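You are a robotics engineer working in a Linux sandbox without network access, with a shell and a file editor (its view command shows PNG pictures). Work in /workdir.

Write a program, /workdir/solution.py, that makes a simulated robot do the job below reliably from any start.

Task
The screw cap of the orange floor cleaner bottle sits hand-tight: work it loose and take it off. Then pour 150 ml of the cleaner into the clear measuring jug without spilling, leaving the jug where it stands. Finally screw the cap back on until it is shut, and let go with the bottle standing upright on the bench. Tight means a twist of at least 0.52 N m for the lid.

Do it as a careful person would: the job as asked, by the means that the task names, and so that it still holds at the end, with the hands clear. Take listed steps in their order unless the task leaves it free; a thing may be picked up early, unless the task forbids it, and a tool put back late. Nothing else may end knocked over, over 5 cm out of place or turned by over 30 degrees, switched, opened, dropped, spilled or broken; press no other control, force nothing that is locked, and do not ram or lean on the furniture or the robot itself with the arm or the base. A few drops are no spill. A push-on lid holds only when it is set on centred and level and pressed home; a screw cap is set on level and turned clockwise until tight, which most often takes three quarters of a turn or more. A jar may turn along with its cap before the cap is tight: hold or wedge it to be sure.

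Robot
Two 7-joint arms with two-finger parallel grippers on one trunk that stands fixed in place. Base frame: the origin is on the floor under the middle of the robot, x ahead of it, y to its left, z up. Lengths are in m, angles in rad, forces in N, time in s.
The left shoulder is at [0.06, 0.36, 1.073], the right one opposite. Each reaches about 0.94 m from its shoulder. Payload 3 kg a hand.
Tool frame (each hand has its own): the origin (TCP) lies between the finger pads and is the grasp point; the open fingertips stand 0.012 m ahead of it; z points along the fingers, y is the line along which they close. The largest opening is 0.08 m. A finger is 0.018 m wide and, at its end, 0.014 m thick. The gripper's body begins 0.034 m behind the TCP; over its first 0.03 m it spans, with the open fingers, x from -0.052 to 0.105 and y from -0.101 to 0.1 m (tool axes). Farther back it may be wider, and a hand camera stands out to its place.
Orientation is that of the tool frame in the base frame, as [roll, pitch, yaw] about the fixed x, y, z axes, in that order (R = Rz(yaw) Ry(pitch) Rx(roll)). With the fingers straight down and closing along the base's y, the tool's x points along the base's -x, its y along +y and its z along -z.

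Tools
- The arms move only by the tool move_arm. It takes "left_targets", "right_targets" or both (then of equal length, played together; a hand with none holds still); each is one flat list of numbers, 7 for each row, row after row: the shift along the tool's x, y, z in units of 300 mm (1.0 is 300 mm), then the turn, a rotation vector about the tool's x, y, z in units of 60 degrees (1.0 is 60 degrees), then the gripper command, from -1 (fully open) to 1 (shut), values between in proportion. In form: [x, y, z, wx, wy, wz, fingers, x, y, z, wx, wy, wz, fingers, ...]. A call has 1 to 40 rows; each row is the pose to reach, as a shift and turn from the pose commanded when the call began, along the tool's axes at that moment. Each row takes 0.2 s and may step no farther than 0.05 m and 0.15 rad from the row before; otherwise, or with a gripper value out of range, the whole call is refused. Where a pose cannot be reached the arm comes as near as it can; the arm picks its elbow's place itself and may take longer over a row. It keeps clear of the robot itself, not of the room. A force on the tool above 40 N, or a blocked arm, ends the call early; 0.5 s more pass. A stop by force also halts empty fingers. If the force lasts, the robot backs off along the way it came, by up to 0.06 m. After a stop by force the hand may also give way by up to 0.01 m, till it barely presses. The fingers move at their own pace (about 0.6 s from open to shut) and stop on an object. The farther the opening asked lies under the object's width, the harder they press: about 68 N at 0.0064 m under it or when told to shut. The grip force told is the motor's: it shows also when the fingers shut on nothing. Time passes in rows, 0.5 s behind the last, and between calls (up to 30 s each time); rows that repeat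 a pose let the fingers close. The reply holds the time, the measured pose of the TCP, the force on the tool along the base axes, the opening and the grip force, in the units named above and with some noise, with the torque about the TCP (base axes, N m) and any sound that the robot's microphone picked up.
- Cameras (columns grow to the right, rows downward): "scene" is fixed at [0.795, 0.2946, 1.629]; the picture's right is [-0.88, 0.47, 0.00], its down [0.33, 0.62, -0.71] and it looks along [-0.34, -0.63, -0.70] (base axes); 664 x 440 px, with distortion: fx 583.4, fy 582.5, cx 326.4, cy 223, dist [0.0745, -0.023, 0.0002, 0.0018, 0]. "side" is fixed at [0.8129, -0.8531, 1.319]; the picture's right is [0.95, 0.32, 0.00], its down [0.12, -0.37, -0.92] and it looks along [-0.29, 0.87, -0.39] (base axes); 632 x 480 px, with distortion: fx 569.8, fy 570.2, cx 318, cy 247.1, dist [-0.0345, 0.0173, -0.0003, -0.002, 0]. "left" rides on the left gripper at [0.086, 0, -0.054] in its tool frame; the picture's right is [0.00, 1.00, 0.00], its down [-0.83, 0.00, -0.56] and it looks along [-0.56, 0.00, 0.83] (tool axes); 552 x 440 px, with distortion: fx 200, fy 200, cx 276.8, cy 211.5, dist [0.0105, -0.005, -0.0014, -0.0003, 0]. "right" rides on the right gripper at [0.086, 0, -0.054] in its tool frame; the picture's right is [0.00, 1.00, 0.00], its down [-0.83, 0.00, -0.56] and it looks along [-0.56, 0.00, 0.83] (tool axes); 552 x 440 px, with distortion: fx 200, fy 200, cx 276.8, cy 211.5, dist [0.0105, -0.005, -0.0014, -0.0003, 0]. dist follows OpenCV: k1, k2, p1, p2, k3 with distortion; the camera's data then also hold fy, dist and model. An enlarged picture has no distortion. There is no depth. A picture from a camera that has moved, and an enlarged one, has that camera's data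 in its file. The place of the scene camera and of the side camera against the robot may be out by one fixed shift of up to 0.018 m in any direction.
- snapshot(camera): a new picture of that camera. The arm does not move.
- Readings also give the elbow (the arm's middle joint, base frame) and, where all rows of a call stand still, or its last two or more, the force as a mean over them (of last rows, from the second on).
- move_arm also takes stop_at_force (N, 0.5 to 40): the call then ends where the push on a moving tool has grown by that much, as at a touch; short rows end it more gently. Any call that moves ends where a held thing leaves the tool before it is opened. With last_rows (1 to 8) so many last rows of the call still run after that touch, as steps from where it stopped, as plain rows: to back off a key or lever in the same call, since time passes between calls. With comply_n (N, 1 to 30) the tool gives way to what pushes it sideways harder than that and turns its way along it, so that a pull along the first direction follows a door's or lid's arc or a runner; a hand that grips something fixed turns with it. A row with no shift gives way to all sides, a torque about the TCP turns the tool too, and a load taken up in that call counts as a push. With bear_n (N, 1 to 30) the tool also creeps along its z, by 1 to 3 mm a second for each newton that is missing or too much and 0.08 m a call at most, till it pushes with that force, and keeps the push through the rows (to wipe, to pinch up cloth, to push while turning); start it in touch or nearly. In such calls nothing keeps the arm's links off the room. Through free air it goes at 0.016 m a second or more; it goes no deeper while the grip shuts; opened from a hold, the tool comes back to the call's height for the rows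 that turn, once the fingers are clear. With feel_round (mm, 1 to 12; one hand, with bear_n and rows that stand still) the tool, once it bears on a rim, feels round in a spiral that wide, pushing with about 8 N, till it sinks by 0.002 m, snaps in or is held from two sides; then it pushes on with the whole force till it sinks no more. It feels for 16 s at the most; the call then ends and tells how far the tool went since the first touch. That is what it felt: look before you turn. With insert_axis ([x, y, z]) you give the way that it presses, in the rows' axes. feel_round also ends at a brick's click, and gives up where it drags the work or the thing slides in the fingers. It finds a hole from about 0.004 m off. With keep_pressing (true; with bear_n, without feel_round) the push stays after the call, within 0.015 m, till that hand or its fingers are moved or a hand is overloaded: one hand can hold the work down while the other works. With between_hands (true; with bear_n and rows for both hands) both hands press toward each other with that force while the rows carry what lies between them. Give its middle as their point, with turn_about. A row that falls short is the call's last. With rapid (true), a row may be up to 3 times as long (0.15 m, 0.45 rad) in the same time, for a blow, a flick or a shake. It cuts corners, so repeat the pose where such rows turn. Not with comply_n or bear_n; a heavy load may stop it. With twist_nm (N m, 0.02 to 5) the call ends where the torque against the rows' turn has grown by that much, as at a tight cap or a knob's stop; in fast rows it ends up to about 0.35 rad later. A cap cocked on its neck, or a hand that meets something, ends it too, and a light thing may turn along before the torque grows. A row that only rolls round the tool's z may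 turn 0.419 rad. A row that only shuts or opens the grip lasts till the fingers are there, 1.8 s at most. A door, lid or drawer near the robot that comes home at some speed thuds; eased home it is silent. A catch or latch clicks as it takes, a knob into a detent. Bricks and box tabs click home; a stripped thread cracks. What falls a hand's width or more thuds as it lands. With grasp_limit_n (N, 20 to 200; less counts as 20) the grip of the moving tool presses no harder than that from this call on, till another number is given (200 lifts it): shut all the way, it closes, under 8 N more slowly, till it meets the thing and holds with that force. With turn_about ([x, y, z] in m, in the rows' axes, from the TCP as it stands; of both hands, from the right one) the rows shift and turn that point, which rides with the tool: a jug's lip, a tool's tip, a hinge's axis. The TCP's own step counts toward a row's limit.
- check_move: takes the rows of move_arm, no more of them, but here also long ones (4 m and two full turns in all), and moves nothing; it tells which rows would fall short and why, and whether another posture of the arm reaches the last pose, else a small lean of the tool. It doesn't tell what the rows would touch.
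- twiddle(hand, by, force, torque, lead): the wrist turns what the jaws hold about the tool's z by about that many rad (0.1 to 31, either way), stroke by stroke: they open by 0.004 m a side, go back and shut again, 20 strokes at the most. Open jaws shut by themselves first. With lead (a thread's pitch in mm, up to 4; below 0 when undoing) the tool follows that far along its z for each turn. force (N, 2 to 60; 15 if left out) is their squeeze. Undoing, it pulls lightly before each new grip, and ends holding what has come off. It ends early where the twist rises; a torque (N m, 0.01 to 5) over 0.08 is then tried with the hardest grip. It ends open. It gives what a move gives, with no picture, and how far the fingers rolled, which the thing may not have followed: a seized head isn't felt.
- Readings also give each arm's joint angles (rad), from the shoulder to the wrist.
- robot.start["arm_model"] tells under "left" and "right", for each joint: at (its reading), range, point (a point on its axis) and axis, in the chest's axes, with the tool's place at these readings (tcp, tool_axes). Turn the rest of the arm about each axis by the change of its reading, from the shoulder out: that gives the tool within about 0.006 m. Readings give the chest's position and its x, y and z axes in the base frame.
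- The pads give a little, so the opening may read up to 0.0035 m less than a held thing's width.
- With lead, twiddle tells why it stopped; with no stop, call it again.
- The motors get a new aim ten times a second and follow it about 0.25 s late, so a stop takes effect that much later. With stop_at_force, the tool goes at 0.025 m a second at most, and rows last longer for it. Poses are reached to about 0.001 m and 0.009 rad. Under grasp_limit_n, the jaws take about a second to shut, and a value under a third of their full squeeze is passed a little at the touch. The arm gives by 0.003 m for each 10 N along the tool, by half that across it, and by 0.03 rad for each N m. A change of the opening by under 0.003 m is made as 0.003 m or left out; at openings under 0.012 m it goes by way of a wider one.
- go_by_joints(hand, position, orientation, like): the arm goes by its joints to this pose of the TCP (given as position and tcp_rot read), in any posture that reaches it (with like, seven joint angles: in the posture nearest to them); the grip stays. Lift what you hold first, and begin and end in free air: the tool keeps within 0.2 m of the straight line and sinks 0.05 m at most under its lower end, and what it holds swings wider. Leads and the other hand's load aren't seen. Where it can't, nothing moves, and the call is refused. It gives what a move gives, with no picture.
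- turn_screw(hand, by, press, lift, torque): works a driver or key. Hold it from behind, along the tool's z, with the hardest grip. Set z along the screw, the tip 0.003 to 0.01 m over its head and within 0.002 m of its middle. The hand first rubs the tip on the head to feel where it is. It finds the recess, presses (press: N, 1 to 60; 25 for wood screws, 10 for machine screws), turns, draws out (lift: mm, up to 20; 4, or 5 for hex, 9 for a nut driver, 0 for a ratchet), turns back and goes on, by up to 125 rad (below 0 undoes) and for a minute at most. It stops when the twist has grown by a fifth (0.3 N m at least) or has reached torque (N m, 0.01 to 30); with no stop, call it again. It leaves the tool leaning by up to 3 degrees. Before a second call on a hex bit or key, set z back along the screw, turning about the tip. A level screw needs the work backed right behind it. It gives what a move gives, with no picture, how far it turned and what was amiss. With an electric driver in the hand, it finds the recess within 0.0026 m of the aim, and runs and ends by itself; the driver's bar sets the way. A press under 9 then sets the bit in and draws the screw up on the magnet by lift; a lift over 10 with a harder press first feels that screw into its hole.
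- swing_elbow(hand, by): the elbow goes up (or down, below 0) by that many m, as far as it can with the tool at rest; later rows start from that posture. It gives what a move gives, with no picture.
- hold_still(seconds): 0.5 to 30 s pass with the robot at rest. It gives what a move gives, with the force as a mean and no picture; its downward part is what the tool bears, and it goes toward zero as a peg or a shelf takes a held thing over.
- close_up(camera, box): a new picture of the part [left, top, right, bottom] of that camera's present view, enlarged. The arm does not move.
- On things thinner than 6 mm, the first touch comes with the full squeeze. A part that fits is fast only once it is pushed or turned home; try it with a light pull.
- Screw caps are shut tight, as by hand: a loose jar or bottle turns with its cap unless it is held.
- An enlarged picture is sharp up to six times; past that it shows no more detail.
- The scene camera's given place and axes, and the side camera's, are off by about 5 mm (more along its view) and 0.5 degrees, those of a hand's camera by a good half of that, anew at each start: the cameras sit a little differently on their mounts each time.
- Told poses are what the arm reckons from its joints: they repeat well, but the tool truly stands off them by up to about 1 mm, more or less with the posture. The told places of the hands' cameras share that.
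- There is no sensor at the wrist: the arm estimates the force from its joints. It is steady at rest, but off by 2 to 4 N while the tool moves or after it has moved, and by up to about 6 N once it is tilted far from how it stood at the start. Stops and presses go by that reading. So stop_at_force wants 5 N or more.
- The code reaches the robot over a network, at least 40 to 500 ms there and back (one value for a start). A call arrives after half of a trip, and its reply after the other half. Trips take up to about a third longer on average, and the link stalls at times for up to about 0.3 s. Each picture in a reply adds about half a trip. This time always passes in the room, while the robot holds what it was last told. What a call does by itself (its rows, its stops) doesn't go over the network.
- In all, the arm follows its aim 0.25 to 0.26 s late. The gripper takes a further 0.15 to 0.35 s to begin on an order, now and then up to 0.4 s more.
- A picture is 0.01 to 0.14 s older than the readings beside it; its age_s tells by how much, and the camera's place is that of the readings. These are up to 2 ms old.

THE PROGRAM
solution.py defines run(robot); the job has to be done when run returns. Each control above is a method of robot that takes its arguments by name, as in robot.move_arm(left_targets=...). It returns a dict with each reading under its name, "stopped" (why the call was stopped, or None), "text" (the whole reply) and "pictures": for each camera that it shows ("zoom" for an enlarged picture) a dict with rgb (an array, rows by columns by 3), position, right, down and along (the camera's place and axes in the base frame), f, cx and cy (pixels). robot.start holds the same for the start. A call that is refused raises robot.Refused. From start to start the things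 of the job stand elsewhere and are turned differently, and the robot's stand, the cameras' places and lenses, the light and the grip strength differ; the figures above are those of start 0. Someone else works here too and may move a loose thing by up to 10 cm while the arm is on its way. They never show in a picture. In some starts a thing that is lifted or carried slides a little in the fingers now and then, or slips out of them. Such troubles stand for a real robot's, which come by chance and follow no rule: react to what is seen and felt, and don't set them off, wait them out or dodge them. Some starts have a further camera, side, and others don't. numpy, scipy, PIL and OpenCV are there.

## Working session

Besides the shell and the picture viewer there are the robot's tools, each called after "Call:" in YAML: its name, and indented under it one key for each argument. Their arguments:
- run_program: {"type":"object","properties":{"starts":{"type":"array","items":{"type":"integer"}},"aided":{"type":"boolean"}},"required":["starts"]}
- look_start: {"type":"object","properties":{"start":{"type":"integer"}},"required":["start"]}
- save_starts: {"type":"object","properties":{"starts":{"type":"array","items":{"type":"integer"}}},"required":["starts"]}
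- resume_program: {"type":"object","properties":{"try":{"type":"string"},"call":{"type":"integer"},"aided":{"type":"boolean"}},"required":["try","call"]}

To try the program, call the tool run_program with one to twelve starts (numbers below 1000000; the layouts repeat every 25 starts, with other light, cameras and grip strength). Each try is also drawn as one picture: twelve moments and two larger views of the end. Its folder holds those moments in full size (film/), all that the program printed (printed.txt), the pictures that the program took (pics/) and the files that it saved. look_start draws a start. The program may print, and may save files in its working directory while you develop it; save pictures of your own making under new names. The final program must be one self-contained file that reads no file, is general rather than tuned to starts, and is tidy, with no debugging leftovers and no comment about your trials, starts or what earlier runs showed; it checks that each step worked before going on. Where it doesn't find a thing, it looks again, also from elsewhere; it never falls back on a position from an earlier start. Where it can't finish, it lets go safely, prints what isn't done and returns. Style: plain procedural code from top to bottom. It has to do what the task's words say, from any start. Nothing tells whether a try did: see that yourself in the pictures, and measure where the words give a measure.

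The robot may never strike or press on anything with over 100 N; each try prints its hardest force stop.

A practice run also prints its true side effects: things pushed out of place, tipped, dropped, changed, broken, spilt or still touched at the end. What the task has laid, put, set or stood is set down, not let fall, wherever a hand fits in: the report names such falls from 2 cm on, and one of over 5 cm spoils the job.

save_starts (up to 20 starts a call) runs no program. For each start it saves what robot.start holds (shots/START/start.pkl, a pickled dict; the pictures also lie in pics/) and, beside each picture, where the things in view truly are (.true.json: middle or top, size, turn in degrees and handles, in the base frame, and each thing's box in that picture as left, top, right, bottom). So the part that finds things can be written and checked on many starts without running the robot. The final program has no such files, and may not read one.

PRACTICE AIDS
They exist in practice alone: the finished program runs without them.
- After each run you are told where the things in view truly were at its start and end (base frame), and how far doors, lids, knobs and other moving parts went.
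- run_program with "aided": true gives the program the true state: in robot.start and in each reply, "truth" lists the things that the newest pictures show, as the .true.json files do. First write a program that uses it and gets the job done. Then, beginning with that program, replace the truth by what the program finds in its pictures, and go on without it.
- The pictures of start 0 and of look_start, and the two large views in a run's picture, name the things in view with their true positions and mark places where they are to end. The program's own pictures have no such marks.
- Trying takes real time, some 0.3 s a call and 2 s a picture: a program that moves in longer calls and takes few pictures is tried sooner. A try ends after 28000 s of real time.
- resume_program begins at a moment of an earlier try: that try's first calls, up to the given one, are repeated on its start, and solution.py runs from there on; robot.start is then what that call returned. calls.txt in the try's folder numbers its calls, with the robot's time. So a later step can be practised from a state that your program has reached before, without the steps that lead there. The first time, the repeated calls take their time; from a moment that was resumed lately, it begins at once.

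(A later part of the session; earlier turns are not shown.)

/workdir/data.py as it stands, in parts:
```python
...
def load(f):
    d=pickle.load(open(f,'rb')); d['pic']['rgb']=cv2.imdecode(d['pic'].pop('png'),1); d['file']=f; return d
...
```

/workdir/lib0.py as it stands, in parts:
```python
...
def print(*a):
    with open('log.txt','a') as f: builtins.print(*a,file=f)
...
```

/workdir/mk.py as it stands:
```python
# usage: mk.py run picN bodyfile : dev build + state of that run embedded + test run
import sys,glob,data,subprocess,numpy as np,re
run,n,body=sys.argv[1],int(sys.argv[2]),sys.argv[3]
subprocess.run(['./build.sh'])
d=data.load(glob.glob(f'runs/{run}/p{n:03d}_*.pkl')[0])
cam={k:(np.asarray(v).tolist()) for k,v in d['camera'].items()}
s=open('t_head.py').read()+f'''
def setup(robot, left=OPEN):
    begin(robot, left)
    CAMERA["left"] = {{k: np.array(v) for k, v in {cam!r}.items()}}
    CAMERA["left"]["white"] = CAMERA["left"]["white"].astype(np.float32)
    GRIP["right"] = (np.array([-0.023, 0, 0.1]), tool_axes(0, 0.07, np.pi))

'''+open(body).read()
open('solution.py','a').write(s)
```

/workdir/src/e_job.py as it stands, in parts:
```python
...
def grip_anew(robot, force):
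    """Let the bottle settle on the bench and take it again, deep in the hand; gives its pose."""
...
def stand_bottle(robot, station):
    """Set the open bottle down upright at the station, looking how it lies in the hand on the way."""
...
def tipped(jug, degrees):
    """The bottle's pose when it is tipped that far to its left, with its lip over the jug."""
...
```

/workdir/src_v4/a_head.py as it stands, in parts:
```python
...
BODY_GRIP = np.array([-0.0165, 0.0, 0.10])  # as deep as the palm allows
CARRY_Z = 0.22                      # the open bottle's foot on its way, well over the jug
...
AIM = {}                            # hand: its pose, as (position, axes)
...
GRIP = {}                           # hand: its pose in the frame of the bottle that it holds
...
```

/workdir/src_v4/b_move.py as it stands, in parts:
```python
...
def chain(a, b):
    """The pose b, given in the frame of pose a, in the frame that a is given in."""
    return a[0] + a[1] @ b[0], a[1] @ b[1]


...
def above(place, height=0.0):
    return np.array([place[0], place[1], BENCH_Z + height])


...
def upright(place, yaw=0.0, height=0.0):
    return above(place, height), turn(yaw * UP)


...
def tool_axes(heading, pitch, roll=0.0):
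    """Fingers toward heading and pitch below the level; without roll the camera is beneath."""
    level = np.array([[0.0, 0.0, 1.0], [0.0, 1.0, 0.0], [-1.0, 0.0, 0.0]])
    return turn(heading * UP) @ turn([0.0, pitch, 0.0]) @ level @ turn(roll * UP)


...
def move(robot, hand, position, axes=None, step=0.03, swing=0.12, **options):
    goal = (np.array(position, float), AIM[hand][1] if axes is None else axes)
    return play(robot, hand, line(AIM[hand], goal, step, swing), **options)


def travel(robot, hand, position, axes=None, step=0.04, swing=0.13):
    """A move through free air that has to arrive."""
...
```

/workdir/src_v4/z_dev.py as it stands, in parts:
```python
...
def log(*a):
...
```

```bash
cd /workdir && sed -n 205,345p runs/060_start53723/log.txt | cut -c1-190
```

```text
# 89 back 148.271 94.7554
R t=323 p=[0.6367, -0.3489, 1.0789] F=[0.8, 1.1, -1.9] Tz=-0.33 w=0.0582 q=[0.3, 0.1, 0.0, 2.4, -2.0, 1.4, -0.6] 
# 90 POURED 148.271
L t=325 p=[0.7199, -0.0467, 1.0693] F=[3.0, 2.0, 1.7] Tz=-0.32 w=0.0798 q=[-0.2, 0.7, 0.8, 1.5, 0.7, 0.8, -1.6] 
L t=329 p=[0.6875, 0.3504, 1.0899] F=[-1.0, -0.8, 0.4] Tz=-0.04 w=0.0798 q=[-0.3, 0.2, 0.4, 1.7, -0.1, 1.2, -1.4] 
# 91 cap? [0.746, 0.28, 0.76] 1.0
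L t=331 p=[0.6892, 0.2788, 1.0702] F=[-1.1, 0.7, 0.0] Tz=0.05 w=0.0798 q=[-0.2, 0.3, 0.4, 1.7, -0.1, 1.2, -1.3] 
L t=332 p=[0.6888, 0.2804, 1.0707] F=[-0.9, 0.6, -0.3] Tz=-0.02 w=0.0798 q=[-0.2, 0.3, 0.4, 1.7, -0.1, 1.2, -1.3] 
L t=334 p=[0.7459, 0.2795, 0.8482] F=[1.0, -0.7, 1.1] Tz=-0.09 w=0.0798 q=[-0.1, 0.7, 0.3, 1.6, -0.3, 0.8, -1.2] 
# 92 cap [0.7453, 0.286, 0.76] 1.0 OFF [-0.7, -1.0, 0.0] yaw 48 tilt 0.0/0 lying [0.746, 0.29, 0.76] 1.4657 0.6213 0
# 92 hollow 1.0269999504089355
L t=338 p=[0.7465, 0.2791, 1.101] F=[-1.3, 0.6, 2.1] Tz=-0.09 w=0.0798 q=[-0.2, 0.5, 0.4, 1.4, -0.2, 1.3, -1.3] 
L t=340 p=[0.7096, 0.3202, 1.1194] F=[2.2, 0.8, 0.7] Tz=-0.26 w=0.0798 q=[-0.5, 0.3, 0.5, 1.6, 0.5, 1.2, -1.7] 
R t=346 p=[0.6652, 0.1028, 1.0787] F=[0.4, 0.8, 0.6] Tz=-0.16 w=0.0582 q=[0.6, 0.5, 0.3, 1.8, -2.2, 1.2, -0.7] 
R t=347 p=[0.6652, 0.1027, 1.0788] F=[0.3, 0.8, 0.4] Tz=-0.17 w=0.0582 q=[0.6, 0.5, 0.3, 1.8, -2.2, 1.2, -0.7] 
# 93 grip [-0.0259, 0.0023, 0.101] [0.0007, 0.001, -0.0024] 0.9919 OFF [-0.9, -2.6, 0.8] yaw -1 tilt 0.0/0
R t=348 p=[0.6639, 0.1017, 1.0793] F=[0.5, 1.4, -0.1] Tz=-0.27 w=0.0582 q=[0.6, 0.5, 0.3, 1.8, -2.2, 1.2, -0.7] 
R t=357 p=[0.664, 0.1021, 0.9984] F=[0.5, 2.3, 0.1] Tz=-0.40 w=0.0582 q=[0.6, 0.6, 0.3, 1.8, -2.3, 1.3, -0.6] 
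R t=365 p=[0.6643, 0.1022, 0.9218] F=[0.1, 2.5, 0.5] Tz=-0.35 w=0.0581 q=[0.6, 0.8, 0.2, 1.7, -2.3, 1.3, -0.6] 
R t=366 p=[0.6644, 0.1022, 0.9218] F=[0.2, 2.5, 0.6] Tz=-0.35 w=0.0581 q=[0.6, 0.8, 0.2, 1.7, -2.3, 1.3, -0.6] 
# 94 grip [-0.0256, 0.0017, 0.1014] [0.0011, 0.0015, 0.0096] 0.9667 OFF [-0.9, -1.5, 0.4] yaw -1 tilt 0.2/0
R t=367 p=[0.6635, 0.1019, 0.9213] F=[0.3, 2.4, 0.6] Tz=-0.32 w=0.0581 q=[0.6, 0.8, 0.2, 1.7, -2.3, 1.3, -0.6] 
R t=374 p=[0.6635, 0.102, 0.8624] F=[-0.2, 2.4, 2.3] Tz=-0.35 w=0.0581 q=[0.6, 0.9, 0.2, 1.7, -2.4, 1.4, -0.5] stopped in row 30 (right hand): the force on the tool changed by as much as was
R t=375 p=[0.6628, 0.1015, 0.8625] F=[0.4, 2.7, 2.3] Tz=-0.34 w=0.0581 q=[0.6, 0.9, 0.2, 1.7, -2.4, 1.4, -0.5] 
# 95 grip [-0.026, 0.0017, 0.1013] [0.0008, 0.0024, 0.0113] 0.9623 OFF [-0.2, -0.9, 1.3] yaw -0 tilt 0.3/0
R t=376 p=[0.6628, 0.1015, 0.8625] F=[0.1, 2.6, 2.5] Tz=-0.36 w=0.0800 q=[0.6, 0.9, 0.2, 1.7, -2.4, 1.4, -0.5] 
# 96 bottle [0.6891, 0.1004, 0.76] 0.0427 0.9502 OFF [0.1, -1.6, 0.0] yaw 1 tilt 0.0/0
R t=379 p=[0.6671, 0.0992, 0.8593] F=[0.0, 1.9, 2.8] Tz=-0.31 w=0.0800 q=[0.6, 0.9, 0.2, 1.7, -2.4, 1.2, -0.5] 
# 97 bottle [0.6892, 0.1001, 0.76] 0.0407 0.9601 OFF [0.2, -1.9, 0.0] yaw 1 tilt 0.0/0
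R t=382 p=[0.6729, 0.1004, 0.861] F=[-0.1, 2.0, 1.7] Tz=-0.37 w=0.0800 q=[0.6, 0.9, 0.2, 1.7, -2.4, 1.2, -0.5] 
R t=384 p=[0.6726, 0.1002, 0.8609] F=[0.7, 2.5, 4.2] Tz=-0.36 w=0.0595 q=[0.6, 0.9, 0.2, 1.7, -2.4, 1.2, -0.5] 
L t=391 p=[0.6894, 0.1002, 1.0701] F=[0.3, 0.7, 0.8] Tz=-0.01 w=0.0798 q=[0.2, 0.4, 0.2, 1.5, -0.1, 1.2, 1.6] 
L t=397 p=[0.6886, 0.0997, 1.0698] F=[-0.1, -2.1, -0.1] Tz=-0.16 w=0.0798 q=[-0.1, 0.5, 0.6, 1.5, -0.3, 1.3, -0.7] 
# 99 neck [0.6889, 0.0995, 0.988] 0.0006 0.8156 [0.0002, -0.0006, 0.0002, -0.0022, -0.0006, -0.0005] OFF [-0.1, -1.5, 0.0] yaw -0 tilt 0.0/0
L t=400 p=[0.6898, 0.2869, 1.0696] F=[0.5, -1.0, 1.8] Tz=-0.17 w=0.0798 q=[-0.4, 0.3, 0.5, 1.7, -0.2, 1.2, -1.3] 
L t=401 p=[0.689, 0.2857, 1.0699] F=[0.8, -0.3, 2.1] Tz=-0.21 w=0.0798 q=[-0.4, 0.3, 0.5, 1.7, -0.2, 1.2, -1.3] 
L t=404 p=[0.7445, 0.2854, 0.8491] F=[0.1, 0.1, -0.1] Tz=0.11 w=0.0798 q=[-0.2, 0.8, 0.4, 1.6, -0.4, 0.9, -1.2] 
# 100 cap [0.7455, 0.2863, 0.76] 1.0 OFF [-0.5, -0.7, 0.0] yaw 48 tilt 0.0/0 lying [0.7461, 0.2907, 0.76] 1.4934 0.6287 0
# 100 hollow 1.0435999631881714
L t=405 p=[0.7462, 0.286, 0.8133] F=[-0.8, 1.0, 1.1] Tz=-0.04 w=0.0798 q=[-0.2, 0.8, 0.4, 1.6, -0.4, 0.8, -1.2] 
# 101 cap [0.7454, 0.2862, 0.76] 1.0 OFF [-0.6, -0.8, 0.0] yaw 48 tilt 0.0/0 lying [0.746, 0.2906, 0.76] 1.4484 0.7321 0
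# 101 hollow 1.4635000228881836
L t=408 p=[0.745, 0.2859, 0.7754] F=[0.1, -0.6, 0.9] Tz=0.08 w=0.0798 q=[-0.2, 0.9, 0.4, 1.6, -0.4, 0.8, -1.2] 
L t=411 p=[0.7451, 0.286, 0.7752] F=[0.2, -0.7, 1.3] Tz=0.04 w=0.0392 q=[-0.2, 0.9, 0.4, 1.6, -0.4, 0.8, -1.2] 
L t=414 p=[0.7457, 0.2862, 0.8395] F=[-0.1, 0.5, 0.9] Tz=-0.12 w=0.0233 q=[-0.2, 0.8, 0.4, 1.6, -0.4, 0.8, -1.2] stopped in row 7 (left hand): the held thing left the tool; the commanded pos
L t=415 p=[0.7457, 0.2861, 0.8396] F=[-0.2, 0.4, 0.9] Tz=-0.12 w=0.0799 q=[-0.2, 0.8, 0.4, 1.6, -0.4, 0.8, -1.2] 
L t=416 p=[0.7458, 0.2861, 0.8396] F=[-0.2, 0.5, 0.9] Tz=-0.12 w=0.0579 q=[-0.2, 0.8, 0.4, 1.6, -0.4, 0.8, -1.2] 
L t=424 p=[0.7458, 0.2864, 1.0693] F=[-0.3, 0.8, 0.6] Tz=-0.16 w=0.0579 q=[-0.3, 0.5, 0.5, 1.4, -0.2, 1.3, -1.3] 
L t=425 p=[0.7458, 0.2864, 1.0692] F=[-0.4, 0.9, 0.6] Tz=-0.17 w=0.0799 q=[-0.3, 0.5, 0.5, 1.4, -0.2, 1.3, -1.3] 
L t=429 p=[0.7458, 0.2866, 1.0702] F=[0.9, -1.6, 1.0] Tz=-0.05 w=0.0799 q=[-0.1, 0.5, 0.3, 1.4, -0.1, 1.3, -0.1] 
L t=433 p=[0.6885, 0.0998, 1.0694] F=[0.2, -0.1, 0.9] Tz=0.05 w=0.0799 q=[0.3, 0.4, 0.2, 1.5, -0.1, 1.2, 1.6] 
L t=439 p=[0.6892, 0.099, 1.0701] F=[0.9, -0.2, 0.9] Tz=-0.07 w=0.0799 q=[-0.0, 0.5, 0.5, 1.5, -0.2, 1.2, -0.7] 
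# 103 onneck [0.6921, 0.0993, 0.9964] 0.1762 OFF [-44.9, -182.7, 236.4] yaw 50 tilt 0.0/0
L t=441 p=[0.6891, 0.0992, 1.0996] F=[-0.1, 0.3, 1.2] Tz=-0.12 w=0.0799 q=[-0.0, 0.5, 0.5, 1.4, -0.2, 1.3, -0.7] 
L t=443 p=[0.7094, 0.3203, 1.1201] F=[1.7, 2.4, 0.6] Tz=-0.11 w=0.0799 q=[-0.6, 0.3, 0.6, 1.6, 0.4, 1.2, -1.7] 
R t=444 p=[0.6726, 0.1, 0.8609] F=[0.5, 1.4, 1.7] Tz=-0.31 w=0.0800 q=[0.6, 0.9, 0.2, 1.7, -2.4, 1.2, -0.5] 
# 104 bottle [0.6889, 0.0989, 0.76] 0.0354 0.9487 OFF [-0.1, -2.1, 0.0] yaw 1 tilt 0.0/0
R t=447 p=[0.6665, 0.098, 0.8599] F=[0.0, 2.7, 1.8] Tz=-0.38 w=0.0800 q=[0.6, 0.9, 0.2, 1.7, -2.4, 1.3, -0.5] 
# 105 bottle [0.6888, 0.099, 0.76] 0.0452 0.9633 OFF [-0.2, -2.0, 0.0] yaw 2 tilt 0.0/0
R t=450 p=[0.6725, 0.0982, 0.8601] F=[-0.1, 3.2, 1.5] Tz=-0.32 w=0.0800 q=[0.6, 0.9, 0.2, 1.7, -2.4, 1.2, -0.5] 
R t=452 p=[0.6724, 0.0984, 0.86] F=[-0.1, 3.2, 1.5] Tz=-0.31 w=0.0598 q=[0.6, 0.9, 0.2, 1.7, -2.4, 1.2, -0.5] 
R t=453 p=[0.6722, 0.0984, 0.8899] F=[0.9, 2.9, -0.9] Tz=-0.43 w=0.0598 q=[0.6, 0.8, 0.2, 1.7, -2.4, 1.2, -0.5] 
R t=454 p=[0.6722, 0.0985, 0.8898] F=[0.7, 2.9, -0.9] Tz=-0.43 w=0.0598 q=[0.6, 0.8, 0.2, 1.7, -2.4, 1.2, -0.5] 
# 106 grip [-0.0165, 0.0008, 0.0988] [-0.0016, 0.0014, -0.0059] 0.9774 OFF [-0.2, -0.6, 1.0] yaw 1 tilt 0.2/0
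R t=457 p=[0.6716, 0.0979, 0.9699] F=[0.1, 0.8, -1.4] Tz=-0.24 w=0.0592 q=[0.6, 0.7, 0.2, 1.8, -2.3, 1.1, -0.6] 
R t=458 p=[0.6717, 0.0979, 0.9699] F=[0.2, 0.8, -1.4] Tz=-0.22 w=0.0592 q=[0.6, 0.7, 0.2, 1.8, -2.3, 1.1, -0.6] 
# 107 grip [-0.0194, 0.0015, 0.0999] [-0.002, 0.0238, -0.0015] 0.9849 OFF [-0.3, -1.9, 0.6] yaw 0 tilt 1.3/1
R t=460 p=[0.672, 0.0982, 1.0803] F=[0.7, 3.4, -1.8] Tz=-0.50 w=0.0592 q=[0.6, 0.5, 0.2, 1.8, -2.2, 1.0, -0.7] 
R t=461 p=[0.672, 0.0982, 1.0799] F=[0.7, 3.3, -2.0] Tz=-0.50 w=0.0592 q=[0.6, 0.5, 0.2, 1.8, -2.2, 1.0, -0.7] 
# 108 grip [-0.0194, 0.0019, 0.0993] [0.0001, -0.0022, -0.0061] 0.9971 OFF [-1.0, -2.0, 1.2] yaw -0 tilt 1.1/1
R t=468 p=[0.6383, -0.3516, 1.0799] F=[1.2, 3.1, -1.5] Tz=-0.51 w=0.0592 q=[0.3, 0.0, -0.0, 2.4, -2.0, 1.3, -0.6] 
L t=470 p=[0.6894, 0.3493, 1.0905] F=[0.6, -1.6, 1.7] Tz=-0.05 w=0.0799 q=[-0.5, 0.3, 0.5, 1.7, -0.1, 1.2, -1.4] 
# 109 cap? [0.738, 0.276, 0.76] 1.0
L t=472 p=[0.6897, 0.2766, 1.069] F=[1.6, 0.4, 0.4] Tz=0.01 w=0.0799 q=[-0.4, 0.3, 0.6, 1.7, -0.2, 1.2, -1.3] 
L t=473 p=[0.6886, 0.2754, 1.0701] F=[1.6, -0.4, -0.8] Tz=-0.06 w=0.0799 q=[-0.4, 0.3, 0.6, 1.7, -0.2, 1.2, -1.3] 
L t=475 p=[0.7374, 0.2758, 0.8493] F=[0.1, -0.6, 0.1] Tz=0.05 w=0.0799 q=[-0.3, 0.7, 0.4, 1.7, -0.4, 0.8, -1.1] 
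# 110 cap [0.7367, 0.2816, 0.76] 1.0 OFF [-0.3, -0.4, 0.0] yaw 49 tilt 0.0/0 lying [0.7374, 0.2855, 0.76] 1.4595 0.6212 0
# 110 hollow 1.062399983406067
L t=478 p=[0.7383, 0.2753, 1.1005] F=[0.3, 0.3, 0.9] Tz=-0.07 w=0.0799 q=[-0.3, 0.5, 0.5, 1.4, -0.2, 1.3, -1.2] 
L t=480 p=[0.7093, 0.3204, 1.1193] F=[1.1, 1.3, 2.0] Tz=-0.10 w=0.0799 q=[-0.6, 0.3, 0.6, 1.6, 0.4, 1.2, -1.7] 
R t=487 p=[0.67, 0.102, 1.079] F=[1.1, 2.1, -0.5] Tz=-0.32 w=0.0578 q=[0.6, 0.5, 0.2, 1.8, -2.2, 1.1, -0.8] 
R t=488 p=[0.67, 0.1019, 1.0792] F=[1.0, 2.0, -0.5] Tz=-0.30 w=0.0578 q=[0.6, 0.5, 0.2, 1.8, -2.2, 1.1, -0.8] 
# 111 grip [-0.028, 0.0016, 0.102] [-0.0001, 0.0806, 0.0035] 0.9979 OFF [-0.4, -1.7, 0.9] yaw -1 tilt 4.6/5
R t=489 p=[0.6602, 0.1022, 1.0772] F=[0.9, 2.4, -0.3] Tz=-0.28 w=0.0578 q=[0.6, 0.5, 0.2, 1.8, -2.3, 1.2, -0.7] 
R t=498 p=[0.6608, 0.1017, 0.9968] F=[1.3, 3.0, -0.6] Tz=-0.45 w=0.0571 q=[0.6, 0.6, 0.2, 1.8, -2.3, 1.3, -0.6] 
R t=506 p=[0.6604, 0.1019, 0.9218] F=[1.0, 2.9, -0.1] Tz=-0.34 w=0.0571 q=[0.6, 0.8, 0.2, 1.8, -2.4, 1.3, -0.5] 
R t=507 p=[0.6605, 0.1019, 0.9219] F=[1.0, 2.9, 0.0] Tz=-0.33 w=0.0571 q=[0.6, 0.8, 0.2, 1.8, -2.4, 1.3, -0.5] 
# 112 grip [-0.0311, 0.0014, 0.1033] [-0.0004, 0.0444, 0.0042] 0.9622 OFF [-0.4, -1.3, 1.2] yaw -1 tilt 2.6/3
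R t=509 p=[0.6578, 0.102, 0.9208] F=[1.9, 2.3, 0.7] Tz=-0.31 w=0.0571 q=[0.7, 0.8, 0.2, 1.8, -2.4, 1.4, -0.5] 
R t=515 p=[0.6582, 0.1019, 0.8699] F=[1.1, 3.2, 0.1] Tz=-0.47 w=0.0563 q=[0.7, 0.9, 0.2, 1.7, -2.4, 1.4, -0.5] stopped in row 27 (right hand): the force on the tool changed by as much as was
R t=516 p=[0.6583, 0.1018, 0.8701] F=[0.9, 2.6, 1.5] Tz=-0.50 w=0.0563 q=[0.7, 0.9, 0.2, 1.7, -2.4, 1.4, -0.5] 
# 113 grip [-0.0357, 0.0014, 0.1034] [-0.0002, 0.0887, 0.0085] 0.9579 OFF [-0.3, -1.0, 0.5] yaw -0 tilt 5.0/5
R t=517 p=[0.6582, 0.1018, 0.8701] F=[1.2, 2.8, 2.1] Tz=-0.41 w=0.0800 q=[0.7, 0.9, 0.2, 1.7, -2.4, 1.4, -0.5] 
# 114 bottle [0.6847, 0.0999, 0.76] 0.0398 0.9557 OFF [-0.3, -1.1, 0.0] yaw 1 tilt 0.0/0
R t=520 p=[0.6621, 0.0988, 0.8592] F=[1.5, 3.1, 1.7] Tz=-0.42 w=0.0800 q=[0.6, 0.9, 0.2, 1.7, -2.4, 1.3, -0.5] 
# 115 bottle [0.6847, 0.0995, 0.76] 0.0457 0.954 OFF [-0.3, -1.5, 0.0] yaw 2 tilt 0.0/0
R t=523 p=[0.6685, 0.0989, 0.8607] F=[0.8, 2.6, 1.7] Tz=-0.43 w=0.0800 q=[0.6, 0.9, 0.2, 1.7, -2.4, 1.2, -0.5] 
R t=525 p=[0.6684, 0.0987, 0.8606] F=[0.1, 2.9, 1.8] Tz=-0.43 w=0.0595 q=[0.6, 0.9, 0.2, 1.7, -2.4, 1.2, -0.5] 
L t=532 p=[0.6844, 0.0992, 1.0702] F=[0.9, 1.7, 0.1] Tz=0.05 w=0.0799 q=[0.1, 0.4, 0.3, 1.5, -0.1, 1.2, 1.7] 
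L t=538 p=[0.6848, 0.0996, 1.07] F=[0.0, 0.7, -1.4] Tz=-0.08 w=0.0799 q=[-0.2, 0.5, 0.7, 1.5, -0.3, 1.3, -0.6] 
# 117 neck [0.6853, 0.0976, 0.988] 0.0065 0.8231 [0.0004, -0.0006, 0.0005, -0.0021, -0.0005, -0.0005] OFF [0.1, -0.8, 0.0] yaw -0 tilt 0.4/1
L t=542 p=[0.6887, 0.282, 1.0695] F=[0.6, -0.5, -0.1] Tz=0.05 w=0.0799 q=[-0.5, 0.3, 0.7, 1.7, -0.2, 1.2, -1.2] 
L t=542 p=[0.6886, 0.2815, 1.0697] F=[0.2, 0.1, -0.1] Tz=0.03 w=0.0799 q=[-0.5, 0.3, 0.7, 1.7, -0.2, 1.2, -1.2] 
L t=545 p=[0.7372, 0.2804, 0.8494] F=[0.4, 1.0, 0.1] Tz=0.02 w=0.0799 q=[-0.4, 0.8, 0.6, 1.7, -0.5, 0.9, -1.1] 
# 118 cap [0.7366, 0.2818, 0.76] 1.0 OFF [-0.4, -0.2, 0.0] yaw 49 tilt 0.0/0 lying [0.7372, 0.2862, 0.76] 1.4786 0.6288 0
# 118 hollow 1.0918999910354614
L t=546 p=[0.7355, 0.2815, 0.8148] F=[0.3, -0.8, -0.1] Tz=-0.11 w=0.0799 q=[-0.3, 0.8, 0.5, 1.6, -0.5, 0.8, -1.1] 
# 119 cap [0.7364, 0.2819, 0.76] 1.0 OFF [-0.6, -0.1, 0.0] yaw 50 tilt 0.0/0 lying [0.737, 0.2862, 0.76] 1.4658 0.683 0
# 119 hollow 1.5103000402450562
L t=550 p=[0.7367, 0.2822, 0.7741] F=[-0.6, -0.4, 1.3] Tz=0.03 w=0.0799 q=[-0.3, 0.9, 0.5, 1.6, -0.6, 0.8, -1.1] 
L t=553 p=[0.7368, 0.2819, 0.7736] F=[-0.2, -0.4, 1.8] Tz=-0.03 w=0.0392 q=[-0.3, 0.9, 0.5, 1.6, -0.6, 0.8, -1.1] 
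L t=555 p=[0.7366, 0.2826, 0.8599] F=[-0.3, -0.1, 0.1] Tz=-0.20 w=0.0392 q=[-0.4, 0.8, 0.6, 1.7, -0.5, 0.9, -1.1] 
L t=556 p=[0.7366, 0.2825, 0.8597] F=[-0.1, -0.2, 0.3] Tz=-0.20 w=0.0392 q=[-0.4, 0.8, 0.6, 1.7, -0.5, 0.9, -1.1] 
# 120 inhand [-0.0001, -0.0004, -0.0128] 0.0118 0.7575 OFF [-0.5, 0.2, 0.9] yaw -36 tilt 0.7/0
L t=560 p=[0.7009, 0.139, 1.0457] F=[1.0, -0.1, 0.6] Tz=-0.05 w=0.0392 q=[-0.2, 0.5, 0.7, 1.5, -0.3, 1.2, -1.0] 
L t=560 p=[0.7009, 0.1391, 1.0454] F=[0.9, -0.3, 0.7] Tz=-0.05 w=0.0392 q=[-0.2, 0.5, 0.7, 1.5, -0.3, 1.2, -1.0] 
L t=564 p=[0.6854, 0.097, 1.0451] F=[0.1, 0.3, 0.5] Tz=-0.02 w=0.0392 q=[-0.1, 0.5, 0.6, 1.5, -0.3, 1.2, -0.0] 
L t=564 p=[0.6852, 0.097, 1.045] F=[0.0, 0.3, 0.4] Tz=-0.02 w=0.0392 q=[-0.1, 0.5, 0.6, 1.5, -0.3, 1.2, -0.0] 
# 121 inhand [-0.0002, 0.0002, -0.0126] 0.0018 0.7259 OFF [-1.0, 0.1, 0.4] yaw -36 tilt 0.1/0
L t=566 p=[0.6859, 0.0975, 1.0293] F=[0.0, 0.1, 0.4] Tz=0.05 w=0.0392 q=[-0.1, 0.5, 0.6, 1.6, -0.3, 1.2, -0.0] 
L t=567 p=[0.6858, 0.0975, 1.0291] F=[-0.1, 0.2, 0.4] Tz=0.05 w=0.0392 q=[-0.1, 0.5, 0.6, 1.6, -0.3, 1.2, -0.0] 
L t=571 p=[0.6855, 0.0977, 1.0041] F=[0.3, 0.9, 1.1] Tz=0.03 w=0.0392 q=[-0.1, 0.5, 0.6, 1.6, -0.3, 1.1, -0.0] stopped in row 14 (left hand): the force on the tool changed by as much as was 
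L t=572 p=[0.6855, 0.0977, 1.0042] F=[0.6, 0.5, 1.2] Tz=0.02 w=0.0582 q=[-0.1, 0.5, 0.6, 1.6, -0.3, 1.1, -0.0] 
L t=574 p=[0.6857, 0.0981, 1.0036] F=[-0.1, -0.8, 1.8] Tz=-0.06 w=0.0582 q=[-0.1, 0.5, 0.6, 1.6, -0.3, 1.1, -0.3] 
L t=577 p=[0.6854, 0.0976, 1.0298] F=[0.1, 1.0, 0.6] Tz=-0.23 w=0.0582 q=[-0.1, 0.5, 0.6, 1.6, -0.3, 1.2, -0.3] 
L t=579 p=[0.6853, 0.0973, 1.07] F=[0.0, 0.3, 0.1] Tz=-0.15 w=0.0582 q=[-0.1, 0.5, 0.6, 1.5, -0.3, 1.3, -0.3] 
L t=580 p=[0.6853, 0.0974, 1.0699] F=[-0.1, 0.4, 0.1] Tz=-0.15 w=0.0800 q=[-0.1, 0.5, 0.6, 1.5, -0.3, 1.3, -0.3] 
L t=583 p=[0.6854, 0.0976, 1.0697] F=[0.3, 0.0, 1.6] Tz=0.01 w=0.0800 q=[-0.1, 0.5, 0.6, 1.5, -0.3, 1.2, -0.0] 
L t=588 p=[0.6857, 0.0977, 1.0702] F=[1.6, 1.3, 0.8] Tz=-0.08 w=0.0800 q=[0.1, 0.4, 0.3, 1.5, -0.1, 1.2, 1.7] 
L t=594 p=[0.6851, 0.0977, 1.0698] F=[0.5, 1.5, 1.4] Tz=-0.03 w=0.0800 q=[-0.1, 0.5, 0.7, 1.5, -0.3, 1.3, -0.6] 
# 123 onneck [0.6857, 0.0975, 0.9912] 0.6681 OFF [-0.3, -0.5, 0.2] yaw -2 tilt 0.0/0
L t=597 p=[0.6852, 0.0972, 1.0457] F=[1.0, -0.3, 1.1] Tz=0.18 w=0.0800 q=[-0.1, 0.5, 0.6, 1.5, -0.3, 1.2, -0.0] 
L t=599 p=[0.6857, 0.0969, 1.0057] F=[0.8, 0.1, 0.0] Tz=0.11 w=0.0800 q=[-0.0, 0.5, 0.5, 1.6, -0.3, 1.1, -0.0] 
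L t=630 p=[0.6857, 0.0977, 1.0031] F=[2.3, -0.4, 0.5] Tz=0.07 w=0.0600 q=[-0.0, 0.5, 0.5, 1.6, -0.3, 1.1, -0.6] the twist at the wrist rose to the torque asked for EXTRA {'fingers rolled': 4
L t=631 p=[0.6857, 0.0977, 1.003] F=[2.3, -0.5, 0.4] Tz=0.07 w=0.0569 q=[-0.0, 0.5, 0.5, 1.6, -0.3, 1.1, -0.6] 
L t=634 p=[0.6858, 0.0978, 1.0033] F=[0.9, -0.1, 0.7] Tz=0.05 w=0.0569 q=[-0.1, 0.5, 0.6, 1.6, -0.3, 1.1, -0.9] 
L t=636 p=[0.6856, 0.0977, 1.0278] F=[1.2, -0.7, 0.5] Tz=-0.13 w=0.0569 q=[-0.1, 0.5, 0.6, 1.6, -0.3, 1.2, -0.9] 
L t=638 p=[0.6856, 0.0976, 1.0702] F=[1.1, -1.5, 1.0] Tz=-0.22 w=0.0569 q=[-0.1, 0.5, 0.6, 1.5, -0.3, 1.3, -1.0] 
L t=640 p=[0.6856, 0.0976, 1.07] F=[1.1, -1.5, 1.0] Tz=-0.22 w=0.0799 q=[-0.1, 0.5, 0.6, 1.5, -0.3, 1.3, -1.0] 
L t=643 p=[0.686, 0.0977, 1.0698] F=[1.1, 0.5, 2.1] Tz=-0.11 w=0.0799 q=[0.1, 0.4, 0.4, 1.5, -0.2, 1.2, -0.0] 
R t=644 p=[0.6685, 0.0983, 0.8606] F=[1.2, 3.3, 1.8] Tz=-0.54 w=0.0800 q=[0.6, 0.9, 0.2, 1.7, -2.4, 1.2, -0.5] 
```

```bash
cd /workdir && cat > sl.py <<'EOF'
import glob,re,sys,numpy as np
for f in sorted(glob.glob('runs/*/log.txt')):
    if int(f.split('/')[1][:3])<int(sys.argv[1]): continue
    g=[]
    for l in open(f):
        m=re.match(r'# \d+ grip \[([^\]]*)\] \[([^\]]*)\]',l)
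        if m:
            p=[float(x) for x in m.group(1).split(',')]; s=[float(x) for x in m.group(2).split(',')]
            g.append((p[0],p[2],s[1]))
    if not g: continue
    g=np.array(g)
    out=(-g[:,0]-0.0165)*1000
    if out.max()>4 or (g[:,1]-0.1).max()>0.008:
        print(f.split('/')[1], 'out', np.round(out).astype(int).tolist(), 'sunk', int((g[:,1].max()-0.1)*1000))
    else: print(f.split('/')[1], '-')
EOF
python3 sl.py 30 | cut -c1-260
```

```text
031_start1 out [0, 0, 9, 8, 8, 8, 8, 8, 8, 7, 8, 6, 6, 8, 7, 13, 13] sunk 5
031_start10 -
031_start12 out [0, 0, 1, 1, 1, 0, 1, 1, 1, 1, -1, 0, -1, -1, -2, 0, 0, 0, 3, 4, 4] sunk 1
031_start13 -
031_start17 out [0, 0, 1, 1, 1, 1, 1, 5, 8, 10, 12, 13, 16, 1, 1, 1, 1, 1, 2, 6, 8, 11, 12, 15, 17, 2, 1, 1, 1, 1, 1, 5, 8, 11, 12, 15, 2, 1, 1, 1, 1, 1, 5, 8, 11, 12, 15, 0, 0] sunk 8
031_start21 out [0, 1, 1, 4, 0, 1, 1, 0, 0, 0, 1, 0, -1, -1, -3, -3, -3, -3, -3, -4, 13, 13] sunk 76
031_start5 out [0, 3, 6, 6, 5, 6, 5, 6, 5, 5, 4, 5, 4, 3, 3, 5, 5] sunk 2
031_start8 out [0, 1, 2, 1, 1, 1, 1, 0, 1, 0, 0, -1, -2, -2, -2, -2, 8, 8] sunk 1
032_start14 out [0, 0, 1, 3, 3, 3, 3, 3, 3, 3, 3, 2, 3, 2, 2, 1, 1, 6, 5, 5] sunk 2
032_start16 out [0, 0, 1, 1, 1, 1, 1, 1, 0, 0, 0, -1, 0, 0, 0, 0, 8, 8, 8] sunk 1
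032_start19 out [0, 0, 0, 2, 2, 2, 2, 4, 4, 4, 5, 4, 3, 3, 2, 1, 0, 0, 0] sunk 4
032_start20 -
032_start22 out [0, 0, 1, 4, 6, 6, 5, 6, 5, 5, 4, 5, 4, 3, 4, 4, 3, 3, 3] sunk 1
032_start23 out [0, 0, 0, 2, 2, 2, 3, 3, 4, 4, 3, 3, 2, 2, 1, 1, 0, 1, 0, 0] sunk 4
032_start24 out [0, 1, 1, 3, 3, 3, 3, 3, 3, 2, 2, 3, 4, 4, 4, 5, 7, 7, 6] sunk 5
039_start15 out [0, 1, 1, 8, 8, 7, 8, 7, 7, 7, 7, 6, 6, 5, 5, 5, 18, 17, 18] sunk 5
039_start16 out [1, 1, 1, 9, 10, 10, 10, 10, 10, 10, 9, 8, 7, 6, 5, 5, 12, 12, 12] sunk 4
039_start17 -
039_start19 -
039_start2 -
039_start23 -
039_start3 -
039_start4 out [-1, -1, -1, 0, 3, 3, 4, 4, 5, 5, 3, 3, 3, 2, 2, 1, 13, 13, 17, -1, -1, 1] sunk 6
040_start31 -
040_start32 out [0, 0, -1, 6, 8, 8, 8, 8, 7, 8, 7, 7, 6, 6, 5, 6, 6, 14, 22, 23] sunk 4
040_start34 out [-1, -1, 0, 2, 1, 2, 3, 2, 2, 2, 1, 1, 2, 1, 1, 1, 1, 12, 11, 15] sunk 3
040_start36 -
040_start37 out [-1, -1, 2, 6, 8, 8, 8, 7, 7, 7, 5, 5, 5, 6, 5, 8, 8, 13] sunk 4
040_start4 out [-2, -2, -2, 0, 0, 0, 10, 9, 9, 10, 10, 10, 9, 9, 8, 9, 8, 8, 8, 12, 12, 12] sunk 27
040_start43 out [0, 0, 0, 4, 10, 9, 9, 9, 9, 8, 8, 8, 7, 7, 7, 7, 9, 12, 15] sunk 5
040_start50 out [3, 6, 7, 7, 6, 0, 0, 1, 6, 5, 6, 6, 6, 6, 5, 5, 5, 5, 4, 4, 2, 9, 8, 11] sunk 4
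040_start55 -
040_start68 -
042_start34 out [0, 0, 1, 7, 10, 11, 11, 12, 11, 10, 10, 8, 9, 8, 8, 8, 8, 12, 11, 11] sunk 6
042_start4 out [-2, -2, -2, 0, 3, 3, 7, 6, 7, 8, 8, 8, 7, 7, 6, 5, 6, 6, 5, 12, 13, 13] sunk 29
042_start50 out [-1, -1, -1, -1, -1, -1, 0, 0, 1, 7, 7, 7, 8, 8, 7, 7, 7, 7, 7, 6, 5, 5, 6, 5, 5] sunk 31
042_start55 -
042_start56 out [0, 0, 0, 4, 4, 5, 4, 5, 5, 5, 5, 5, 4, 3, 4, 12, 12, 12] sunk 5
042_start57 -
042_start61 out [-1, -1, 0, 0, 0, 0, 5, 5, 4, 4, 4, 4, 3, 4, 3, 3, 3, 3, 4, 7, 7, 7] sunk 26
042_start63 -
042_start70 -
042_start74 out [-1, 0, 0, 8, 7, 7, 8, 8, 8, 8, 8, 8, 7, 6, 6, 6, 16, 16, 16] sunk 4
043_start76 out [0, 0, 0, 1, 5, 5, 5, 6, 6, 5, 5, 4, 4, 4, 3, 3, 3, 3] sunk 4
043_start77 out [-1, -1, 0, 1, 6, 6, 5, 5, 5, 4, 4, 4, 3, 3, 3, 3, 2, 9, 9, 9] sunk 1
043_start78 out [0, 0, 0, 2, 1, 1, 1, 1, 1, 1, 1, 1, 2, 2, 1, 4, 4, 4] sunk 1
043_start83 -
043_start85 -
043_start87 out [-2, -2, -2, 0, 3, 3, 5, 5, 6, 7, 9, 7, 7, 8, 6, 6, 5, 5, 4, 3, 3, 4] sunk 31
043_start89 -
043_start91 out [-1, -1, -1, 1, 6, 6, 7, 6, 6, 6, 6, 5, 5, 4, 4, 6, 7, 7] sunk 3
043_start92 -
043_start94 out [0, -1, 2, 5, 5, 7, 7, 8, 7, 7, 6, 6, 5, 5, 5, 4, 8, 9, 9] sunk 6
043_start96 -
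043_start97 -
049_start23 -
049_start32 out [-1, -1, -1, 2, 3, 3, 3, 3, 3, 3, 2, 3, 2, 1, 0, 0, 1, 10, 11, 12] sunk 3
049_start50 -
049_start61 out [-1, -1, -1, -1, 0, 0, 1, 1, 1, 1, 1, 1, 1, 1, 1, 1, 0, 0, 0, 3, 6, 6] sunk 27
049_start85 -
049_start91 out [-1, -1, -1, -1, 0, 0, 0, 8, 12, 12, 12, 11, 11, 10, 9, 8, 8, 7, 7, 17, 17, 18] sunk 50
050_start32 out [3, 3, 3, 8, 8, 8, 8, 7, 7, 6, 6, 6, 6, 5, 4, 4, 5, 14, 14, 15] sunk 5
050_start61 out [0, 0, 4, 4, 12] sunk 9
050_start7 -
050_start76 out [-1, -1, -1, 1, 1, 2, 1, 2, 1, 2, 1, 2, 1, 0, 0, 7, 10, 14, 0, 0, 5, 5, 5, 5, -1, -1, -1, 7, 7, 10] sunk 4
050_start89 -
050_start94 out [-1, -2, -2, -1, 0, 1, 2, 3, 3, 3, 3, 4, 3, 2, 1, 0, -1, -1, -1, 0, 0, -1, 3, 4, 4] sunk 6
051_start61 out [21, 20, 21, 21, 0, 0, 2, 4, 3, 4, 3, 3, 3, 3, 2, 2, 2, 2, 2, 1, 8, 8, 8] sunk 5
060_start53723 out [0, 0, 0, 5, 6, 6, 6, 6, 6, 6, 5, 7, 6, 6, 7, 6, 6, 9, 9, 9, 0, 3, 3, 12, 15, 19] sunk 3
```

```bash
cd /workdir && cat t_head.py; sed -n 95,116p runs/060_start53723/log.txt | cut -c1-170; sed -n 100,118p runs/060_start53723/calls.txt; cat build.sh
```

```text
def lid(robot, tag):
    r = robot.snapshot(camera="left")
    t = [t for t in r["truth"] if t["name"] == "lid"]
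    print(tag, np.round((np.array(t[0]["centre"]) - AIM["left"][0]) * 1000, 1) if t else None, t[0]["tilt"] if t else None, t[0]["yaw"] if t else None, "z", round(AIM["left"][0][2] - 0.76, 4))

def begin(robot, left=SHUT):
    for hand in ("left", "right"):
        read_pose(robot.start, hand)
        FINGERS[hand] = SHUT
    FINGERS["left"] = left
    return AIM["left"][0].copy(), AIM["left"][1].copy()
# 22 bottle [0.6966, 0.0924, 0.76] 0.0672 0.9461 OFF [-0.4, -1.6, 0.0] yaw 2 tilt 0.0/0
R t=174 p=[0.674, 0.0908, 0.8601] F=[-0.7, 4.1, 1.4] Tz=-0.60 w=0.0800 q=[0.6, 0.9, 0.2, 1.7, -2.4, 1.2, -0.5] 
# 23 bottle [0.6966, 0.0925, 0.76] 0.057 0.9549 OFF [-0.4, -1.5, 0.0] yaw 1 tilt 0.0/0
R t=176 p=[0.6797, 0.0916, 0.8603] F=[-1.1, 1.7, 1.9] Tz=-0.36 w=0.0800 q=[0.6, 0.9, 0.2, 1.7, -2.4, 1.2, -0.5] 
R t=179 p=[0.6801, 0.0916, 0.8603] F=[-0.5, 3.1, 2.6] Tz=-0.37 w=0.0600 q=[0.6, 0.9, 0.2, 1.7, -2.4, 1.2, -0.5] 
R t=180 p=[0.6805, 0.0911, 0.8894] F=[-0.1, 1.9, -2.4] Tz=-0.35 w=0.0600 q=[0.6, 0.8, 0.2, 1.7, -2.4, 1.2, -0.5] 
R t=181 p=[0.6806, 0.0912, 0.8895] F=[-0.1, 1.9, -2.7] Tz=-0.36 w=0.0600 q=[0.6, 0.8, 0.2, 1.7, -2.4, 1.2, -0.5] 
# 24 grip [-0.0163, -0.0, 0.0986] [0.0005, 0.0019, -0.0014] 0.9787 OFF [-0.0, 0.1, 1.8] yaw 1 tilt 0.2/1
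R t=183 p=[0.6806, 0.0916, 0.9698] F=[1.3, 2.4, -2.7] Tz=-0.46 w=0.0600 q=[0.6, 0.7, 0.2, 1.8, -2.4, 1.1, -0.6] 
R t=184 p=[0.6806, 0.0916, 0.9697] F=[1.4, 2.4, -2.7] Tz=-0.47 w=0.0600 q=[0.6, 0.7, 0.2, 1.8, -2.4, 1.1, -0.6] 
# 25 grip [-0.0162, 0.0006, 0.0993] [-0.0014, -0.0005, -0.006] 0.9935 OFF [-0.1, -0.2, 0.3] yaw 1 tilt 0.2/1
R t=187 p=[0.6798, 0.0918, 1.0803] F=[0.9, 2.6, -3.0] Tz=-0.38 w=0.0600 q=[0.6, 0.5, 0.2, 1.8, -2.3, 1.0, -0.7] 
R t=188 p=[0.6797, 0.0919, 1.0802] F=[0.7, 2.6, -3.1] Tz=-0.39 w=0.0600 q=[0.6, 0.5, 0.2, 1.8, -2.3, 1.0, -0.7] 
# 26 grip [-0.0164, 0.0015, 0.0991] [0.001, -0.0009, -0.0101] 1.0 OFF [-0.8, -2.0, 1.1] yaw 0 tilt 0.1/1
R t=194 p=[0.64, -0.354, 1.0794] F=[-0.6, 2.4, -2.9] Tz=-0.21 w=0.0592 q=[0.3, 0.0, -0.0, 2.4, -2.0, 1.2, -0.6] 
L t=198 p=[0.7187, -0.047, 1.1199] F=[0.9, 1.9, 0.6] Tz=0.05 w=0.0798 q=[0.1, 0.6, 0.5, 1.3, 0.4, 1.0, -1.3] 
# 27 jug [0.718, -0.302, 0.76] 0.6614 OFF [-0.5, -4.9]
# 28 grip [-0.022, 0.002, 0.1003] [0.0017, 0.0483, 0.0085] 0.8431 OFF [-0.7, -2.5, 2.0] yaw 0 tilt 2.8/3
L t=200 p=[0.7193, -0.0475, 0.9604] F=[1.0, 2.7, 2.5] Tz=0.09 w=0.0798 q=[-0.1, 0.9, 0.7, 1.5, 0.7, 0.7, -1.8] 
# 29 jug [0.718, -0.31, 0.76] 0.562 OFF [-0.5, -12.9]
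R t=204 p=[0.5923, -0.3936, 1.0096] F=[1.0, 2.7, -1.2] Tz=-0.46 w=0.0592 q=[0.3, 0.1, -0.0, 2.6, -2.1, 1.3, -1.0] 
# 31 jug [0.718, -0.309, 0.76] 0.5706 OFF [-0.5, -11.9]
100 173.9 s move_arm
101 175.1 s hold_still
102 175.2 s close_up
103 176.5 s move_arm
104 178.6 s move_arm
105 180.0 s move_arm
106 180.9 s move_arm
107 181.0 s close_up
108 183.2 s move_arm
109 184.1 s move_arm
110 184.3 s close_up
111 187.0 s move_arm
112 187.8 s move_arm
113 188.0 s close_up
114 194.2 s move_arm
115 197.7 s move_arm
116 197.9 s close_up
117 198.2 s close_up
118 200.4 s move_arm
#!/bin/bash
cd /workdir
if [ "$1" = final ]; then cat src/a_head.py src/b_move.py src/c_see.py src/d_find.py src/e_job.py | grep -v '#DEV' > solution.py
else cat src/a_head.py src/b_move.py src/c_see.py src/d_find.py src/e_job.py src/z_dev.py > solution.py; fi
python3 -c "import solution" && python3 -m pyflakes solution.py 2>/dev/null; wc -l solution.py
```

```bash
cd /workdir && python3 - <<'EOF'
import glob,json,numpy as np
for s in range(25):
    things={}
    for f in glob.glob(f'shots/{s}/pics/*.true.json')+glob.glob(f'shots/{s}/*.true.json'):
        d=json.load(open(f))
        for t in (d if isinstance(d,list) else d.get('things',d.get('truth',[]))):
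            c=t.get('centre') or t.get('top')
            things[(t['name'],tuple(np.round(c,2)))]=t
    if s==0:
        for k,t in things.items(): print(k,t.get('size'))
    row=[]
    for (n,c),t in things.items():
        if c[2]>0.7 and c[0]<0.97 and 'lid' not in n and 'key' not in n and 'trigger' not in n: row.append('%s(%.2f,%.2f)'%(n[:9],c[0],c[1]))
    print(s,' '.join(sorted(row)))
EOF
```

```text
('floor cleaner bottle', (np.float64(0.68), np.float64(-0.08), np.float64(0.88))) [0.1, 0.062, 0.248]
('measuring jug', (np.float64(0.71), np.float64(-0.26), np.float64(0.83))) [0.173, 0.12, 0.145]
('lid', (np.float64(0.68), np.float64(-0.08), np.float64(1.0))) [0.04, 0.04, 0.024]
0 floor cle(0.68,-0.08) measuring(0.71,-0.26)
1 floor cle(0.79,0.21) measuring(0.66,-0.28)
2 floor cle(0.89,-0.02) measuring(0.74,-0.23)
3 floor cle(0.74,0.15) measuring(0.78,-0.28)
4 floor cle(0.82,0.14) measuring(0.80,-0.18)
5 floor cle(0.72,-0.04) measuring(0.84,-0.23)
6 floor cle(0.67,0.16) measuring(0.78,-0.17)
7 floor cle(0.81,0.16) measuring(0.74,-0.09)
8 floor cle(0.66,0.32) measuring(0.64,-0.22)
9 floor cle(0.86,-0.00) measuring(0.78,-0.37)
10 floor cle(0.70,0.10) measuring(0.76,-0.28)
11 floor cle(0.64,0.31) measuring(0.76,-0.01)
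12 floor cle(0.73,0.40) measuring(0.80,-0.18)
13 floor cle(0.77,0.10) measuring(0.70,-0.18)
14 floor cle(0.64,0.08) measuring(0.76,-0.33)
15 floor cle(0.68,0.08) measuring(0.71,-0.10)
16 floor cle(0.78,0.03) measuring(0.84,-0.17)
17 floor cle(0.79,0.34) measuring(0.74,0.07)
18 floor cle(0.88,0.30) measuring(0.80,-0.09)
19 floor cle(0.75,-0.10) measuring(0.69,-0.32)
20 floor cle(0.78,0.31) measuring(0.76,-0.02)
21 floor cle(0.77,0.12) measuring(0.69,-0.50)
22 floor cle(0.82,0.44) measuring(0.80,-0.22)
23 floor cle(0.83,0.14) measuring(0.73,-0.28)
24 floor cle(0.66,0.12) measuring(0.80,-0.29)
```

```bash
cd /workdir && cat > body1.py <<'EOF'
def state(robot, tag):
    s = robot.snapshot(camera="right")
    w = robot.hold_still(seconds=0.5)
    for t in s.get("truth", []):
        if t["name"].startswith("floor"):
            m = AIM["right"][1].T @ (np.array(t["centre"]) - AIM["right"][0])
            print(tag, "t %.0f" % w["t"], "down %.1f out %.1f" % (24 - m[0] * 1000, m[2] * 1000 - 16.5), "tilt", t["tilt"], "w", w["right_width"], "N", w["right_grasp_force"])
            return m[2] * 1000 - 16.5

def run(robot):
    setup(robot)
    GRIP["right"] = (BODY_GRIP.copy(), tool_axes(0, 0, np.pi))
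    jug = above([0.718, -0.297])
    station = above([0.69, 0.1])
    for force, step in [(30, 0.025), (200, 0.025), (45, 0.025), (20, 0.025), (30, 0.01), (30, 0.045)] * 2:
        stand_bottle(robot, station)
        grip_anew(robot, force)
        state(robot, f"== {force} {step} gripped")
        move(robot, "right", above(AIM["right"][0], BODY_GRIP[2] + CARRY_Z), step=0.02)
        state(robot, "lifted")
        for k in range(2):
            travel(robot, "right", *chain(tipped(jug, 0), GRIP["right"]), step=step)
            state(robot, "out")
            travel(robot, "right", *chain(upright(station, 0, CARRY_Z), GRIP["right"]), step=step)
            if state(robot, "back") > 9: break
EOF
python3 mk.py 060_start53723 26 body1.py
```

```text
1298 solution.py
```

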